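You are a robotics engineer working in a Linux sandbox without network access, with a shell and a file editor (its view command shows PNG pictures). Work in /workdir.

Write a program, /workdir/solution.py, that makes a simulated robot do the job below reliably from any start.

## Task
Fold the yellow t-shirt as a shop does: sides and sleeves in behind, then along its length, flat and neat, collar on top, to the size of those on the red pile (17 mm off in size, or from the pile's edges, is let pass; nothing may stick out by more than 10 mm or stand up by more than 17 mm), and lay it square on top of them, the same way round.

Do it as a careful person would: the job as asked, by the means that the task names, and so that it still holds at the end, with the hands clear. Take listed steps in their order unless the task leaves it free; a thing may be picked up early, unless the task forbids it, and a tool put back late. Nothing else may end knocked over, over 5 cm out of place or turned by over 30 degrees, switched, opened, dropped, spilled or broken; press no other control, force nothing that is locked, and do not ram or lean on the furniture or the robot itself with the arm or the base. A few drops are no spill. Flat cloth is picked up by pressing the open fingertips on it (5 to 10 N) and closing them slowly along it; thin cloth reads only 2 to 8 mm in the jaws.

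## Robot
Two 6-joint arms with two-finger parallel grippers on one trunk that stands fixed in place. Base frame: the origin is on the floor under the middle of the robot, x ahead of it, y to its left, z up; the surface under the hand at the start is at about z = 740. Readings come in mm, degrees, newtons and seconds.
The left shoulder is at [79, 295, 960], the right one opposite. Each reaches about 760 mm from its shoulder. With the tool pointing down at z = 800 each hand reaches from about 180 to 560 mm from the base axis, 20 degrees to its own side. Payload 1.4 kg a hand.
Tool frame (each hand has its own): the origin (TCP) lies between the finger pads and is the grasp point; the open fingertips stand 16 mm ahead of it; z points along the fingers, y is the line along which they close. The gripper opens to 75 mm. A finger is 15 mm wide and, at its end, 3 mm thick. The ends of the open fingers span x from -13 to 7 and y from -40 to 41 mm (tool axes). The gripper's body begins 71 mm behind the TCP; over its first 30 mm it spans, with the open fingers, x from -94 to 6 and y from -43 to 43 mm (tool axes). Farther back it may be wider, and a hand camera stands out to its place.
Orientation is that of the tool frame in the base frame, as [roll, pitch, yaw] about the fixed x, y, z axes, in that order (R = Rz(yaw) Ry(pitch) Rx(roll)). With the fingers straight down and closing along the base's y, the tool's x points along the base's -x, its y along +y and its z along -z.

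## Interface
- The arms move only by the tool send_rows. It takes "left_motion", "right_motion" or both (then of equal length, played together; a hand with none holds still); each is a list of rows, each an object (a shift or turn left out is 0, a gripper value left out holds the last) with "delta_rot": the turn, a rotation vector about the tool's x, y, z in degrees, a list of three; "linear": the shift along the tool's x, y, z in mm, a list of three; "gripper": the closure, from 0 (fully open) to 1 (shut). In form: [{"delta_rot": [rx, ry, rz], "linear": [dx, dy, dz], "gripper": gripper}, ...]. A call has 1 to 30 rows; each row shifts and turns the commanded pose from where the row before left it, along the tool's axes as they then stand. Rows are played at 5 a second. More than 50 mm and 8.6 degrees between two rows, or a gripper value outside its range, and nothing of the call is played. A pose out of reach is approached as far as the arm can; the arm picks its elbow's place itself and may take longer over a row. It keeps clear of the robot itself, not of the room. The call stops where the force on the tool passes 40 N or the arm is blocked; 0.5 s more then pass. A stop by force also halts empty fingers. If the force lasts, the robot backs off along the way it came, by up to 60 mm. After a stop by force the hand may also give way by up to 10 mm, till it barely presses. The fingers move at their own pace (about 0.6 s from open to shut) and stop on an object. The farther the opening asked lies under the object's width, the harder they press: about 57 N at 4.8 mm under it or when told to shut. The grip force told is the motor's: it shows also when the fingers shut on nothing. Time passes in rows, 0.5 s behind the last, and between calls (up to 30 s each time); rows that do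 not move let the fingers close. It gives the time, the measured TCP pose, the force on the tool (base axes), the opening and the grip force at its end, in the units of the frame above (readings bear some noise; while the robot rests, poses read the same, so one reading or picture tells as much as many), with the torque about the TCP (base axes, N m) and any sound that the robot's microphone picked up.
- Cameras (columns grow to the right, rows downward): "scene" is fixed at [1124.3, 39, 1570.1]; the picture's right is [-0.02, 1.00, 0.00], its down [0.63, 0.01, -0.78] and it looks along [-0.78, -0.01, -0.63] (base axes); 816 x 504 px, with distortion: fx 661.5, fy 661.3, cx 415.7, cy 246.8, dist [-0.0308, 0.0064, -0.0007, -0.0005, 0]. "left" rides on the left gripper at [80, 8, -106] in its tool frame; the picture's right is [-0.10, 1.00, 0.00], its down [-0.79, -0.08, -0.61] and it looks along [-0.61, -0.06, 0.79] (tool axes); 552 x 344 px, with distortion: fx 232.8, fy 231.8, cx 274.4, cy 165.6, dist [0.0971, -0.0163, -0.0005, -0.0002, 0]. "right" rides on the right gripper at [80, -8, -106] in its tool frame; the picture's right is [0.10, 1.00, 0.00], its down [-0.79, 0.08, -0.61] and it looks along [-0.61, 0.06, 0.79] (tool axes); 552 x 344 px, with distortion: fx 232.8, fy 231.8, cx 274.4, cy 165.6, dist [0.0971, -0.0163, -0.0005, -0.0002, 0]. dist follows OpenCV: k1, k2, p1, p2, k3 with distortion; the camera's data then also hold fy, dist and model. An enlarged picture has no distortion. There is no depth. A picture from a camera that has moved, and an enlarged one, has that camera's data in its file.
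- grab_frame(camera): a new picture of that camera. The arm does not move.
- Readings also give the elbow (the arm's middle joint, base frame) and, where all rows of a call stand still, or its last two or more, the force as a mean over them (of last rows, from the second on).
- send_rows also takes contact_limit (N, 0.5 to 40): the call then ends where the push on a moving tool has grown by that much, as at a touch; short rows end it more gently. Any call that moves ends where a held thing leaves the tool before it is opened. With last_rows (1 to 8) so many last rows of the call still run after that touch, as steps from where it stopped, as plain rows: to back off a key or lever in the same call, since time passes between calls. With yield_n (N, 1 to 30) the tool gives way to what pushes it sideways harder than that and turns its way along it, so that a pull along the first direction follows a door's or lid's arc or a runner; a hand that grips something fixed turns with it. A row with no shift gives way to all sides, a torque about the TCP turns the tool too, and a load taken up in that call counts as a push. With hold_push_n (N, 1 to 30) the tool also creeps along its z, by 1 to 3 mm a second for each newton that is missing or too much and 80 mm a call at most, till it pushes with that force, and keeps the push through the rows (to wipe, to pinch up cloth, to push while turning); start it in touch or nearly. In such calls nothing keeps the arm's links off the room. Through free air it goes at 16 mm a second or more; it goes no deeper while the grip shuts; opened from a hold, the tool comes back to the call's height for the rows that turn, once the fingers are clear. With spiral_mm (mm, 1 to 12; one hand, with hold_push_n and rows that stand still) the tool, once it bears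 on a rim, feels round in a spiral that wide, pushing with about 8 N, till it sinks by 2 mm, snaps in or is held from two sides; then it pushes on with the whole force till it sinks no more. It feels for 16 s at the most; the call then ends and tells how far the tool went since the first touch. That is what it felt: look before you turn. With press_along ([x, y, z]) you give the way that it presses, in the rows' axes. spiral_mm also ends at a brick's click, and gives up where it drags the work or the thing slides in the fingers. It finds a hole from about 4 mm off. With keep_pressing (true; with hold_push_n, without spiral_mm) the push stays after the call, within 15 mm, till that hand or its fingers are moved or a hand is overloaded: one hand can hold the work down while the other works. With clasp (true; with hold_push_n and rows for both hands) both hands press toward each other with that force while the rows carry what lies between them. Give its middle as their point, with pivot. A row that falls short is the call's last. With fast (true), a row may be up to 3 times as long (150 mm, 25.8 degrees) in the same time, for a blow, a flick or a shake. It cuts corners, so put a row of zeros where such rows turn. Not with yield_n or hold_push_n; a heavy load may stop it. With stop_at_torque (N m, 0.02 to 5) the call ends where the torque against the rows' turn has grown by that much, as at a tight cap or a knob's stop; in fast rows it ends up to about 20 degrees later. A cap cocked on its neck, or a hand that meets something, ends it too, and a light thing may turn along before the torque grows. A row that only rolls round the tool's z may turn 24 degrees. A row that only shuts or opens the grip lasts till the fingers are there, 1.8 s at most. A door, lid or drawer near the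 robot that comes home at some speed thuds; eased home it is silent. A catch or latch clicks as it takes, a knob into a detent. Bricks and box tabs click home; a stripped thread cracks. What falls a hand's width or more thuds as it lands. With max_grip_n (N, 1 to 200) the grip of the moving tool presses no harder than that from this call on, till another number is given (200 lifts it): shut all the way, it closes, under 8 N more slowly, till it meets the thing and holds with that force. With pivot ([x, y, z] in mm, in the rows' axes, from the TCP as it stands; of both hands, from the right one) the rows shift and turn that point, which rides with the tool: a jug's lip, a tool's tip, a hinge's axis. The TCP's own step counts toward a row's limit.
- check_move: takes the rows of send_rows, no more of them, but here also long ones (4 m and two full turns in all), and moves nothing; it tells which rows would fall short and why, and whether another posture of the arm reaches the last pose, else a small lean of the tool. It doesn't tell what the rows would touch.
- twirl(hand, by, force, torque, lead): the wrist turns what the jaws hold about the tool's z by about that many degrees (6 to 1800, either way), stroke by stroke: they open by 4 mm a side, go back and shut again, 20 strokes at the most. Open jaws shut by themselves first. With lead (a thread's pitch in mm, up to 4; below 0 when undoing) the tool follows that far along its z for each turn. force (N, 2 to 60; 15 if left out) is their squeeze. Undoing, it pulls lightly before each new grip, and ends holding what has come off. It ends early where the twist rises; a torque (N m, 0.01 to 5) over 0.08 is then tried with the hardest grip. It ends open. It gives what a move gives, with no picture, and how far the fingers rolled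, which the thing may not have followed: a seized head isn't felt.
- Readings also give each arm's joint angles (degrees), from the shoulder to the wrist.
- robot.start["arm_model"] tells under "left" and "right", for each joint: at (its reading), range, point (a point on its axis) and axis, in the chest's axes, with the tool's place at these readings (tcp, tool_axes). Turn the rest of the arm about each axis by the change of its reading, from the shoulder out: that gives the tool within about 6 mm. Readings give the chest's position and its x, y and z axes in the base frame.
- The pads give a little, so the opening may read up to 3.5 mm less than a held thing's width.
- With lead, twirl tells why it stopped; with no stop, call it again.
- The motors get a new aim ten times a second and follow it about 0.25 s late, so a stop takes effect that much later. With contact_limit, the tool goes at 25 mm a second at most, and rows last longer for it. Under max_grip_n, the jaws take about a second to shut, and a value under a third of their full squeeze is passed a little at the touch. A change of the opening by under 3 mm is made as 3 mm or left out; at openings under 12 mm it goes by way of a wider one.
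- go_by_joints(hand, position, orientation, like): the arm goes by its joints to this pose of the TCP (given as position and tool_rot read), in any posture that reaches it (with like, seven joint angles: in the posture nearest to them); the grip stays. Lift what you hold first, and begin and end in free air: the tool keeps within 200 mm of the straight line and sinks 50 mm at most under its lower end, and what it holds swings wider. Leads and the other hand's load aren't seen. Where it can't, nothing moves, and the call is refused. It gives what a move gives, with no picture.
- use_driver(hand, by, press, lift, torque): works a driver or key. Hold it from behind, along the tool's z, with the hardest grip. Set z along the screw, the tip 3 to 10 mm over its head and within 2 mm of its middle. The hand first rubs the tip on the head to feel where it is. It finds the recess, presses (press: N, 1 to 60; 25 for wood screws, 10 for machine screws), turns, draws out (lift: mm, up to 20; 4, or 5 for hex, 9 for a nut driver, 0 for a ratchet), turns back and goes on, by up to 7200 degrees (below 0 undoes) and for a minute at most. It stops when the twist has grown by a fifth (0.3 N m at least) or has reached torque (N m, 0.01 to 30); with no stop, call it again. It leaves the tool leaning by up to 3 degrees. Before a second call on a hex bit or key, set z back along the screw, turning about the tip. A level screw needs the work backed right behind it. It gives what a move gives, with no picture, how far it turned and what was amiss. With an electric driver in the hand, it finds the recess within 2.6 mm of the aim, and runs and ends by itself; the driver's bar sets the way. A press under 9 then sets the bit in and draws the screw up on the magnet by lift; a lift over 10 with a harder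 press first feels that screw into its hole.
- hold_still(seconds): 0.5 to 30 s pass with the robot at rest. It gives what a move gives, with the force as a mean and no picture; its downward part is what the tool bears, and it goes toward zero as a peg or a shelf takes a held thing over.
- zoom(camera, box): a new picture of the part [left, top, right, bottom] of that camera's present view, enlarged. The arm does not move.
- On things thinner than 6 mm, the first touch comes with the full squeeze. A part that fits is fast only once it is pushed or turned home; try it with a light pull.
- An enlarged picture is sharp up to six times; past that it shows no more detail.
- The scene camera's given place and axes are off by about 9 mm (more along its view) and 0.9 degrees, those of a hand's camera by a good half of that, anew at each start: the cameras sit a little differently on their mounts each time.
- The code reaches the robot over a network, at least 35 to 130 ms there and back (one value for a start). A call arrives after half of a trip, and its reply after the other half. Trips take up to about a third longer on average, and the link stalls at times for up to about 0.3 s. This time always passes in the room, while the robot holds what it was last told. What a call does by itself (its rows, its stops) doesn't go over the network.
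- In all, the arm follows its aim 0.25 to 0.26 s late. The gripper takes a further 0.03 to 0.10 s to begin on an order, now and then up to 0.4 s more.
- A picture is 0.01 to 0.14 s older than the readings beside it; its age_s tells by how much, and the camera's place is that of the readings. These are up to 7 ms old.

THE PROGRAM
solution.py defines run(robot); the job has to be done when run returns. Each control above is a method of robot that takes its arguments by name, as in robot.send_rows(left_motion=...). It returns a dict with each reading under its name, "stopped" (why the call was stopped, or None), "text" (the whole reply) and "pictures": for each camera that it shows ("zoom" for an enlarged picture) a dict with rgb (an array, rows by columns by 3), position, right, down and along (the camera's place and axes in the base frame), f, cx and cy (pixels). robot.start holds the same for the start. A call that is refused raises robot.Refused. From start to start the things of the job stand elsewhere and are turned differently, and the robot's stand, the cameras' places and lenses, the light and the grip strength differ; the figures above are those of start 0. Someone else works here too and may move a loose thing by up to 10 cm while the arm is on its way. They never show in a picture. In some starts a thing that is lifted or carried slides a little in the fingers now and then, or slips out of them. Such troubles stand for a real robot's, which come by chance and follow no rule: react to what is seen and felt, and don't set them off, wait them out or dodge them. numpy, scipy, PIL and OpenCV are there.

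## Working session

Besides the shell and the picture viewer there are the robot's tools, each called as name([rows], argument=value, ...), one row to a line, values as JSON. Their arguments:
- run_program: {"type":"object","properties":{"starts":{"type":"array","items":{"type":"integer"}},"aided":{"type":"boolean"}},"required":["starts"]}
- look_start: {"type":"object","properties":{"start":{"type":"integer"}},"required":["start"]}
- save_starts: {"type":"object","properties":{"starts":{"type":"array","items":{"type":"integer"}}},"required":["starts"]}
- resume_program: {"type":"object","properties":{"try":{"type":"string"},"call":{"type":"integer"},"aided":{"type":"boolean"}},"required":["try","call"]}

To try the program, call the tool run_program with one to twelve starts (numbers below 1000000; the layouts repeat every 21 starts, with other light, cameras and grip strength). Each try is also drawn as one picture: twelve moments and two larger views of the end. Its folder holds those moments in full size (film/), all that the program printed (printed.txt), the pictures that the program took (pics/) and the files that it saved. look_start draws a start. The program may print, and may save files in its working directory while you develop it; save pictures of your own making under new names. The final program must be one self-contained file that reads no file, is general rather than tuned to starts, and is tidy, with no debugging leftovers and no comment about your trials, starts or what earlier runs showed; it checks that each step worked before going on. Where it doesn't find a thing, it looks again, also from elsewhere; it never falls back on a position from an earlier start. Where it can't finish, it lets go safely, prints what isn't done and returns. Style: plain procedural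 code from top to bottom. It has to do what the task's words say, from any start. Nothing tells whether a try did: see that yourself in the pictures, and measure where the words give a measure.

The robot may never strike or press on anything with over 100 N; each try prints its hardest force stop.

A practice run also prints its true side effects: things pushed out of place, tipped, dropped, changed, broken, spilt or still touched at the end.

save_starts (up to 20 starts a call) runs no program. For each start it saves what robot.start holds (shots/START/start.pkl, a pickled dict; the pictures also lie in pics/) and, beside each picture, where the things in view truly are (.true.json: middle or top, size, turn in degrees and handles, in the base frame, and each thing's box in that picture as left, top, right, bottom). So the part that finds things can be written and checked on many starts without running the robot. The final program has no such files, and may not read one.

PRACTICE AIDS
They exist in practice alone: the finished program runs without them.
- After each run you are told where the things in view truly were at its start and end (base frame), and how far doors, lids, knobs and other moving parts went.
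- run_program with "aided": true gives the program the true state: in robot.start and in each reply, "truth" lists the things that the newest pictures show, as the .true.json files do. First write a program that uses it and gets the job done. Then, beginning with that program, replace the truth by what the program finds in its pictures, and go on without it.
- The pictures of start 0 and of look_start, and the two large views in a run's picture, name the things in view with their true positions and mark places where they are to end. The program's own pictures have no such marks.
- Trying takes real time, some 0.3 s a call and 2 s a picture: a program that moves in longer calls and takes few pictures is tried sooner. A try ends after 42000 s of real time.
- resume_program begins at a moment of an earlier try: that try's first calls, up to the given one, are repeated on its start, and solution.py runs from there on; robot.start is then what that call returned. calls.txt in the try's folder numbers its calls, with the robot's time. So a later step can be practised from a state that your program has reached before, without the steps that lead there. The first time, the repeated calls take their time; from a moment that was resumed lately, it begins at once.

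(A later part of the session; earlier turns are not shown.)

```bash
cd /workdir/dev; cat ex.py | sed -n 1,200p; grep -v '^  #' ../runs/012_start12/printed.txt | head -60
```

```text
"""Experimental operations."""
from dbg import *
def pull(bot,grips,ends,last=16.,lean=0.,weight=4.,slack=35):
    tracks=[arc(bot,g[0],e,0,last) for g,e in zip(grips,ends)]; way=unit(np.mean([e-g[0] for g,e in zip(grips,ends)],0)); n=len(tracks[0])
    a=np.radians(lean)*np.linspace(0,1,n+1)[1:]; f=np.c_[-np.sin(a)[:,None]*way,-np.cos(a)]*np.linspace(0.5,weight,n)[:,None]
    moves=[plan_move(bot,{h:g+(slack,) for h,g in zip(hs,grips)},dict(zip(hs,tracks)),np.zeros(n),25,f) for hs in itertools.permutations(HANDS,len(grips))]
    m=min(moves,key=lambda m:m.strain); m.way=way; m.speeds=220
    for h in m.paths:
        t0,T0=tip_pose(bot.arms[h],m.starts[h]); t1,T1=tip_pose(bot.arms[h],m.paths[h][-1])
        print('  plan',h,'strain %.1f'%m.strain,t0,'jaws %.0f'%wrap(bearing(T0[:,1])-bearing(way),180),'->',t1,'back lean %.0f side %.0f'%(np.degrees(np.arctan2(-T1[:2,2]@way,-T1[2,2])),np.degrees(np.arcsin(np.cross(way,T1[:2,2])))))
    return m
def fold_over(bot,m,opening,comb=0,comb_z=12,tag='',gap=30):
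    assert m.strain<UNFIT
    ok=pinch(bot,m.starts,opening); w=np.r_[m.way,0]
    if not ok:
        for h in m.paths: bot.robot.grab_frame(camera=h)
        let_go(bot,m.paths); return False
    for h in m.paths:
        off=tip_now(bot,h)-tip_pose(bot.arms[h],m.starts[h])[0]; print('  got',h,off,bot.reply[h+'_gripper_width'])
        off[2]=0; shift=off-2*w*(off@w); n=len(m.paths[h])
        m.paths[h]=shifted(bot,h,m.paths[h],off+(shift-off)*np.linspace(0,1,n+1)[1:,None])
        bot.robot.grab_frame(camera=h)
    ok=ok and play(bot,m.paths,speed=m.speeds) and all(holding(bot,h) for h in m.paths)
    for h in m.paths:
        print('  laid',h,tip_now(bot,h)-tip_pose(bot.arms[h],m.paths[h][-1])[0]); peek(bot,tip_now(bot,h),90,tag=f'{tag} held {h}'); bot.robot.grab_frame(camera=h)
    paths={}
    for h in m.paths:
        q=joints_aimed(bot,h); dz=np.array([0,0,np.clip(bot.table_z+comb_z-tip_now(bot,h)[2],-10,5)])*(comb>0)
        qs=[shifted(bot,h,q,s) for s in (0.5*w,w+dz*0.5,w*comb/2+dz,w*comb+dz)]
        paths[h]=qs+[backed_off(bot,h,qs[-1],z) for z in (25,80,160)]
    play(bot,paths,[gap],np.array([150,150,130,130,150,300,450]))
    print('  ok',ok); return ok
def corner_grip(shirt,place,inset,reach=40):
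    tip=tip_near(shirt,place,reach)
    if tip is None: tip=shirt.outline[length(shirt.outline-place).argmin()]
    inward=unit(shirt.points[length(shirt.points-tip)<35].mean(0)-tip)
    return tip+inset*inward,bearing(inward)
def edge_grip(shirt,place,inset):
    tip=shirt.outline[length(shirt.outline-place).argmin()]; inward=unit(shirt.points[length(shirt.points-tip)<30].mean(0)-tip)
    return tip+inset*inward,bearing(inward)
def plan_slide(bot,start,end,points,z,across=None,hands_ok=HANDS):
    """Press on `points` (frame of the pose) and move the pose from start to end."""
    swing=wrap(end[2]-start[2]); n=int(max(length(end[:2]-start[:2])/35,abs(swing)/9,2))+1
    poses=np.linspace(start,np.r_[end[:2],start[2]+swing],n+1); tracks=np.moveaxis(placed(poses,points),1,0)
    yaws=np.arange(0,360,15.); leans=np.arange(-30,51,2.5); best=None
    def options(hand,track):
        tips=at_height(track[None,:,None],z+7*np.abs(np.sin(np.radians(leans))))
        q=joints_for(bot.arms[hand],tips,pointing_down(yaws[:,None,None]+poses[None,:,None,2],leans))
        c=strain(bot,hand,q)+0.5*(leans/40)**2+0.3*(q[...,5]/90)**2
        pick=np.round(ndimage.gaussian_filter1d(c.argmin(2).astype(float),1,axis=1,mode='nearest')).astype(int)
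        q=np.take_along_axis(q,pick[...,None,None],2)[:,:,0]; c=np.take_along_axis(c,pick[...,None],2)[...,0].max(1)
        if across is not None: c=c+(wrap(yaws+90-across,180)/50)**2
        return [(c[i],q[i]) for i in np.argsort(c)[:6]]
    for hands in itertools.permutations(hands_ok,len(points)):
        for combo in itertools.product(*[options(h,t) for h,t in zip(hands,tracks)]):
            cost=sum(c for c,_ in combo)
            if len(hands)==2:
                gap=room_between(*[arm_balls(bot.arms[h],q) for h,(_,q) in zip(hands,combo)]).min(); cost+=3*np.exp(-max(gap,0)/15)+UNFIT*(gap<7)
            if best is None or cost<best.strain: best=SimpleNamespace(strain=cost,paths={h:q for h,(_,q) in zip(hands,combo)})
    return best
def slide(bot,m,force=3.,opening=75,mu=0.5,tag=''):
    print('  slide strain',m.strain); assert m.strain<UNFIT
    travel(bot,{h:backed_off(bot,h,m.paths[h][0],130) if h in m.paths else PARKED for h in HANDS},opening); regain_aim(bot)
    paths={}
    for h,q in m.paths.items():
        arm=bot.arms[h]; tips=tip_pose(arm,q)[0]; way=unit(np.gradient(tips*[1,1,0],axis=0))
        paths[h]=[backed_off(bot,h,q[0],40),backed_off(bot,h,q[0],12),pushing(arm,q[0],[0,0,-force])]+[pushing(arm,p,w*mu*force+[0,0,-force]) for p,w in zip(q[1:],way[1:])]
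    n=len(paths[h]); play(bot,paths,speed=np.r_[260,130,130,[200]*(n-3)])
    for h,q in m.paths.items():
        T=tip_pose(bot.arms[h],joints_now(bot,h))[1]
        print('  slid',h,tip_now(bot,h)-tip_pose(bot.arms[h],q[-1])[0],'way',way[-1],'twist',turn_about_vertical(T,tip_pose(bot.arms[h],q[-1])[1]),bot.reply[h+'_force']); bot.robot.grab_frame(camera=h)
    play(bot,{h:[backed_off(bot,h,joints_now(bot,h),z) for z in (1,30,90)] for h in m.paths},speed=np.array([200,200,400]))
def climb(bot,grip,jaws,track,turns,opening,tag=''):
    moves=[plan_move(bot,{h:(grip,jaws,35)},{h:track},turns,8) for h in HANDS]; m=min(moves,key=lambda m:m.strain); h,=m.paths
    print('  climb',h,m.strain); assert m.strain<UNFIT
    ok=pinch(bot,m.starts,opening); off=tip_now(bot,h)-tip_pose(bot.arms[h],m.starts[h])[0]; print('  got',off,bot.reply[h+'_gripper_width']); bot.robot.grab_frame(camera=h)
    path=shifted(bot,h,m.paths[h],off*[1,1,0]); n=len(path)
    for a,b in zip([0,n//2,3*n//4],[n//2,3*n//4,n]):
        play(bot,{h:path[a:b]},speed=200); peek(bot,tip_now(bot,h)+[40,80,-30],230,tag=f'{tag} climb {b}')
    print('  laid',tip_now(bot,h)-tip_pose(bot.arms[h],path[-1])[0],bot.reply[h+'_gripper_width']); bot.robot.grab_frame(camera=h)
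    let_go(bot,m.paths)
def box_of(pose,size): return to_table(pose,np.array(size)/2*[[1,1],[1,-1],[-1,-1],[-1,1],[1,1]])

def by_corner(bot,shirt,pack,size,z0,goal,z1,lift,corner=(-1,-1),opening=36,inset=20,sweep=45,tag=''):
    grip,jaws=corner_grip(shirt,to_table(pack,size/2*corner),inset,30); own=from_table(pack,grip); end=to_table(goal,own)
    way=unit(end-goal[:2]); swing=wrap(goal[2]-pack[2]); full=lift>250
    s=np.linspace(1,0,8); down=at_height(end-way*((0.85*lift+sweep)*s)[:,None],z1+14+(lift-14)*np.interp(s,[0,0.15,0.85,1],[0,0.12,0.9,1]))
    H=max(z0,z1)+lift; out=unit(grip-pack[:2])
    up=at_height(grip-out*np.array([0,0.1,0.25,0.4])[:,None]*lift*full,np.r_[z0+20,z0+0.3*(H-z0),z0+0.65*(H-z0),H])
    across=between(up[-1],at_height(down[0,:2],H),max(length(up[-1,:2]-down[0,:2])/60,abs(swing)/15,2))
    track=np.vstack([up,across,down[1:]]); turns=swing*np.r_[np.zeros(4),np.linspace(0,1,len(across)+1)[1:],np.ones(7)]
    moves=[plan_move(bot,{h:(grip,jaws,25)},{h:track},turns,8) for h in HANDS]; m=min(moves,key=lambda m:m.strain); h,=m.paths
    m.starts[h]=shifted(bot,h,m.starts[h],[0,0,z0-bot.table_z])
    print('  corner',h,m.strain,'swing',swing,'twist',turn_about_vertical(*tip_pose(bot.arms[h],np.array([m.paths[h][-1],m.starts[h]]))[1])); assert m.strain<UNFIT
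    ok=pinch(bot,m.starts,opening); off=tip_now(bot,h)-tip_pose(bot.arms[h],m.starts[h])[0]; print('  got',off,bot.reply[h+'_gripper_width']); bot.robot.grab_frame(camera=h)
    path=shifted(bot,h,m.paths[h],np.r_[turn(2,swing)[:2,:2]@off[:2],0]*np.linspace(0,1,len(track))[:,None]); n=len(path)
    for a,b in zip([0,n-7,n-4],[n-7,n-4,n]):
        play(bot,{h:path[a:b]},speed=260 if a==0 else 200); t=tip_now(bot,h); peek(bot,np.r_[t[:2]-60*way,(t[2]+z1)/2],280,tag=f'{tag} {b}')
    print('  laid',tip_now(bot,h)-tip_pose(bot.arms[h],path[-1])[0],bot.reply[h+'_gripper_width']); bot.robot.grab_frame(camera=h)
    let_go(bot,m.paths)

def truth_line(bot,tag):
    print('  ',tag,[(t['centre'],t.get('yaw') or (t['top_z'],round(float(bearing(np.array(t['neck'])-t['centre'])),1))) for t in bot.robot.truth])
def plan_drag(bot,shirt,pack,size,goal,lift,trail=195.):
    grip,jaws=corner_grip(shirt,to_table(pack,size/2*[-1,-1]),20,30); end=to_table(goal,from_table(pack,grip))
    first=bearing(grip-pack[:2]); last=first+wrap(goal[2]-pack[2]); end=end-8*heading(last)
    r,a=(x.ravel() for x in np.meshgrid(np.arange(240,441,20.),np.arange(-60,61,2.)))
    via=end-r[:,None]*heading(last+a); P=np.concatenate([np.linspace(grip+0*via,via,8),between(via,end+0*via,14)]); H=[first+0*r]
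    for step in np.diff(P,axis=0): H.append(H[-1]+np.degrees(length(step)/trail*np.sin(np.radians(bearing(step)-H[-1]))))
    H=np.array(H); h='right'
    cost=(wrap(H[-1]-last)/1.5)**2+(a/12)**2+ease(laying_room(bot,h,via)+0*r)+length(via-grip)/300+np.abs(wrap(bearing(via-grip)-first))/60
    i=cost.argmin(); P,H=P[:,i],H[:,i]; print('  via',via[i],r[i],a[i],'headings',H[[0,7,14,-1]],last)
    togo=np.r_[np.cumsum(length(np.diff(P,axis=0))[::-1])[::-1],0]
    x=lift**2/(lift+130); d=np.r_[np.linspace(togo[0]-10,x+15,11),[(k*lift)**2/(k*lift+130) for k in (0.95,0.7,0.4,0)]]
    z=np.r_[np.interp(d[:11],[x+15,160,300,380],[bot.pile.top+lift,bot.pile.top+0.7*lift,bot.pile.top+30,bot.table_z+45]),bot.pile.top+14+(lift-14)*np.array([0.95,0.7,0.4,0])]; z[0]=bot.table_z+25
    f=lambda v:np.interp(-d,-togo,v); track=np.c_[f(P[:,0]),f(P[:,1]),z]; print(track)
    m=plan_move(bot,{h:(grip,jaws,25)},{h:track},f(H)-first,8); m.headings=f(H); m.end=end; return m
def drag(bot,m,tag):
    h,=m.paths; print('  drag strain',m.strain); assert m.strain<UNFIT
    assert pinch(bot,m.starts,36); off=tip_now(bot,h)-tip_pose(bot.arms[h],m.starts[h])[0]; print('  got',off,bot.reply[h+'_gripper_width']); bot.robot.grab_frame(camera=h)
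    path=shifted(bot,h,m.paths[h],off*[1,1,0]); n=len(path); cuts=[0,6,9,11,n]
    for a,b in zip(cuts,cuts[1:]):
        play(bot,{h:path[a:b]},speed=260); t=tip_now(bot,h); peek(bot,np.r_[t[:2]-100*heading(m.headings[b-1]),790],230,tag=f'{tag} {b}'); bot.robot.grab_frame(camera=h)
        truth_line(bot,f'{b} tip {t} model {m.headings[b-1]:.0f}')
    print('  laid',tip_now(bot,h)-tip_pose(bot.arms[h],path[-1])[0],bot.reply[h+'_gripper_width'])
    let_go(bot,m.paths)
def relay(bot,shirt,pack,size,goal,lift,tag):
    grip,jaws=corner_grip(shirt,to_table(pack,size/2*[-1,-1]),20,30); end=to_table(goal,from_table(pack,grip)); way=unit(end-goal[:2]); end=end-8*way
    z=lift*np.array([0.15,0.45,0.75,1]); out=unit(grip-pack[:2]); h='right'; swing=wrap(goal[2]-pack[2])
    up=at_height(grip-out*(z**2/(z+90))[:,None],bot.pile.top+z+8); z=lift*np.array([1,0.85,0.65,0.45,0.3,0.15,0])
    down=at_height(end-way*(z**2/(z+130))[:,None],bot.pile.top+14+z*(lift-14)/lift)
    m=plan_move(bot,{h:(grip,jaws,25)},{h:np.vstack([up,down])},swing*np.r_[0,0,0.3,0.7,np.ones(7)],8); print('  relay',m.strain); assert m.strain<UNFIT
    m.starts[h]=shifted(bot,h,m.starts[h],[0,0,bot.pile.top-bot.table_z])
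    assert pinch(bot,m.starts,36); off=tip_now(bot,h)-tip_pose(bot.arms[h],m.starts[h])[0]; print('  got',off,bot.reply[h+'_gripper_width'])
    path=shifted(bot,h,m.paths[h],off*[1,1,0])
    for a,b in ((0,5),(5,11)):
        play(bot,{h:path[a:b]},speed=260); t=tip_now(bot,h); peek(bot,np.r_[t[:2]-60*way,(t[2]+790)/2],280,tag=f'{tag} {b}'); truth_line(bot,f'{b} tip {t}')
    let_go(bot,m.paths)
wall start 23:19:27
variant 0
LOOK before area 115428 {'name': 'yellow t-shirt', 'centre': [507.0, 23.0, 745.0], 'corners': [[598.0, -181.0, 746.0], [653.0, 235.0, 753.0], [402.0, 264.0, 744.0], [334.0, -92.0, 745.0]], 'top_z': 769.0, 'own_corners': [[402.0, 264.0, 744.0], [608.0, 211.0, 746.0], [497.0, -97.0, 754.0], [340.0, -33.0, 741.0]], 'lies_open': 0.76, 'neck': [507.0, -177.0, 742.0]}
  plan right strain 1.1 [335.8   9.  739.5] jaws -66 -> [533.2 -20.9 757.5] back lean 2 side 25
  plan left strain 1.1 [413.8 247.2 740.7] jaws -41 -> [529.1 229.8 757.5] back lean -0 side -0
  got right [ 0.9 -3.9  1.9] 3.8
  got left [ 0.5 -0.4  0.2] 1.9
  laid right [3.3 1.6 8.6]
  laid left [2.8 2.3 2.8]
  ok True
LOOK side area 62388 {'name': 'yellow t-shirt', 'centre': [503.0, 4.0, 749.0], 'corners': [[546.0, -205.0, 746.0], [635.0, 209.0, 754.0], [469.0, 244.0, 743.0], [398.0, -185.0, 742.0]], 'top_z': 786.0, 'own_corners': [[536.0, 221.0, 763.0], [590.0, 189.0, 746.0], [454.0, -112.0, 754.0], [425.0, -13.0, 765.0]], 'lies_open': 0.52, 'neck': [455.0, -190.0, 742.0]}
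STRIP [496.6   2.8 256.3] [397.8 156.2]
  slide strain 1.1119965380511756
  slid right [-4.2  0.2 -1.3] way [ 0.3 -1.   0. ] twist 0.138998341178204 [5.3, 2.4, 0.1]
  slid left [-6.1 -4.9 -4.7] way [ 0.3 -1.   0. ] twist -0.3194850597496097 [-6.6, 5.5, 2.4]
LOOK slid area 75480 {'name': 'yellow t-shirt', 'centre': [469.0, -44.0, 748.0], 'corners': [[381.0, -239.0, 746.0], [694.0, 49.0, 754.0], [576.0, 170.0, 742.0], [277.0, -83.0, 748.0]], 'top_z': 787.0, 'own_corners': [[621.0, 113.0, 764.0], [647.0, 58.0, 746.0], [361.0, -109.0, 754.0], [394.0, -13.0, 766.0]], 'lies_open': 0.52, 'neck': [316.0, -174.0, 742.0]}
STRIP [479.9 -42.4 221.1] [432.5 176.2]
  plan right strain 1.7 [ 384.4 -222.5  740.7] jaws 47 -> [684.3  39.6 761.5] back lean -44 side -9
  plan left strain 1.7 [294.3 -90.1 741.9] jaws -63 -> [565.1 146.6 761.5] back lean 10 side -23
  got right [-1.4  3.3  0.9] 3.1
  got left [0.  1.9 0.1] 3.6
  laid right [16.5  7.2 41.7]
  laid left [ 1.  -1.5  6.1]
  ok True
LOOK length area 45092 {'name': 'yellow t-shirt', 'centre': [591.0, 62.0, 753.0], 'corners': [[588.0, -77.0, 755.0], [742.0, 74.0, 747.0], [582.0, 215.0, 751.0], [463.0, 45.0, 760.0]], 'top_z': 779.0, 'own_corners': [[627.0, 113.0, 752.0], [652.0, 53.0, 745.0], [625.0, 118.0, 761.0], [537.0, 148.0, 741.0]], 'lies_open': 0.31, 'neck': [671.0, 160.0, 742.0]}
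PACK [600.2  68.2 409.1] [243.8 192.1]
  climb right 0.6241922755043812
  got [-2.2  6.8  2.3] 6.1
  laid [6.7 7.7 2.9] 5.0
LOOK on pile area 44024 {'name': 'yellow t-shirt', 'centre': [440.0, -397.0, 787.0], 'corners': [[428.0, -530.0, 797.0], [587.0, -391.0, 768.0], [444.0, -254.0, 757.0], [314.0, -409.0, 795.0]], 'top_z': 814.0, 'own_corners': [[475.0, -348.0, 783.0], [482.0, -391.0, 788.0], [471.0, -340.0, 792.0], [395.0, -315.0, 751.0]], 'lies_open': 0.3, 'neck': [525.0, -311.0, 759.0]}
ON [ 442.3 -410.4   48.8] (245.36154174804688, 208.88021850585938) [{'name': 'folded red t-shirt', 'centre': [447.0, -470.0, 771.0], 'size': [189.0, 229.0, 21.0], 'yaw': -78.0, 'tilt': 0, 'foot_top_z': [761.0, 782.0]}]
  slide strain 0.12733004339438617
  slid right [ 5.3  2.3 -1.2] way [0.9 0.5 0. ] twist 0.22323795540752492 [-4.9, 1.4, 0.7]
LOOK turned area 42024 {'name': 'yellow t-shirt', 'centre': [441.0, -396.0, 786.0], 'corners': [[428.0, -528.0, 797.0], [589.0, -395.0, 766.0], [447.0, -253.0, 750.0], [315.0, -407.0, 797.0]], 'top_z': 815.0, 'own_corners': [[476.0, -347.0, 778.0], [482.0, -390.0, 787.0], [473.0, -337.0, 785.0], [395.0, -315.0, 750.0]], 'lies_open': 0.29, 'neck': [528.0, -313.0, 759.0]}
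END [{'name': 'folded red t-shirt', 'centre': [447.0, -470.0, 771.0], 'size': [189.0, 229.0, 21.0], 'yaw': -78.0, 'tilt': 0, 'foot_top_z': [761.0, 782.0]}]
PLACED [-13.8   0.7] 40.55940012251719 [228.2 194.4]
cpu 7.302226862 23:33:25
                                                                                                                                                                                                                                                                                                                                                                                                                                                                                                                                                                                                                                                                                                                                                                                                                                                                                                                                                                                                                                                                                                                                                                                                                                                                                                                                                                                                                                                                                                                                                                                                                                                                                                                                                                                                                                                                                                                                                                                                                                                                                                                                                                                                                                                      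                                                                                                                                                                                                                                                                                                                                                                                                                                                                                                                                                                                                                                                                                                                                                                                                                                                                  
```

```bash
cd /workdir/dev; ./py show.py 016 2 4 5 cols=9 size=700 res=3.2
```

```text
(no output)
```

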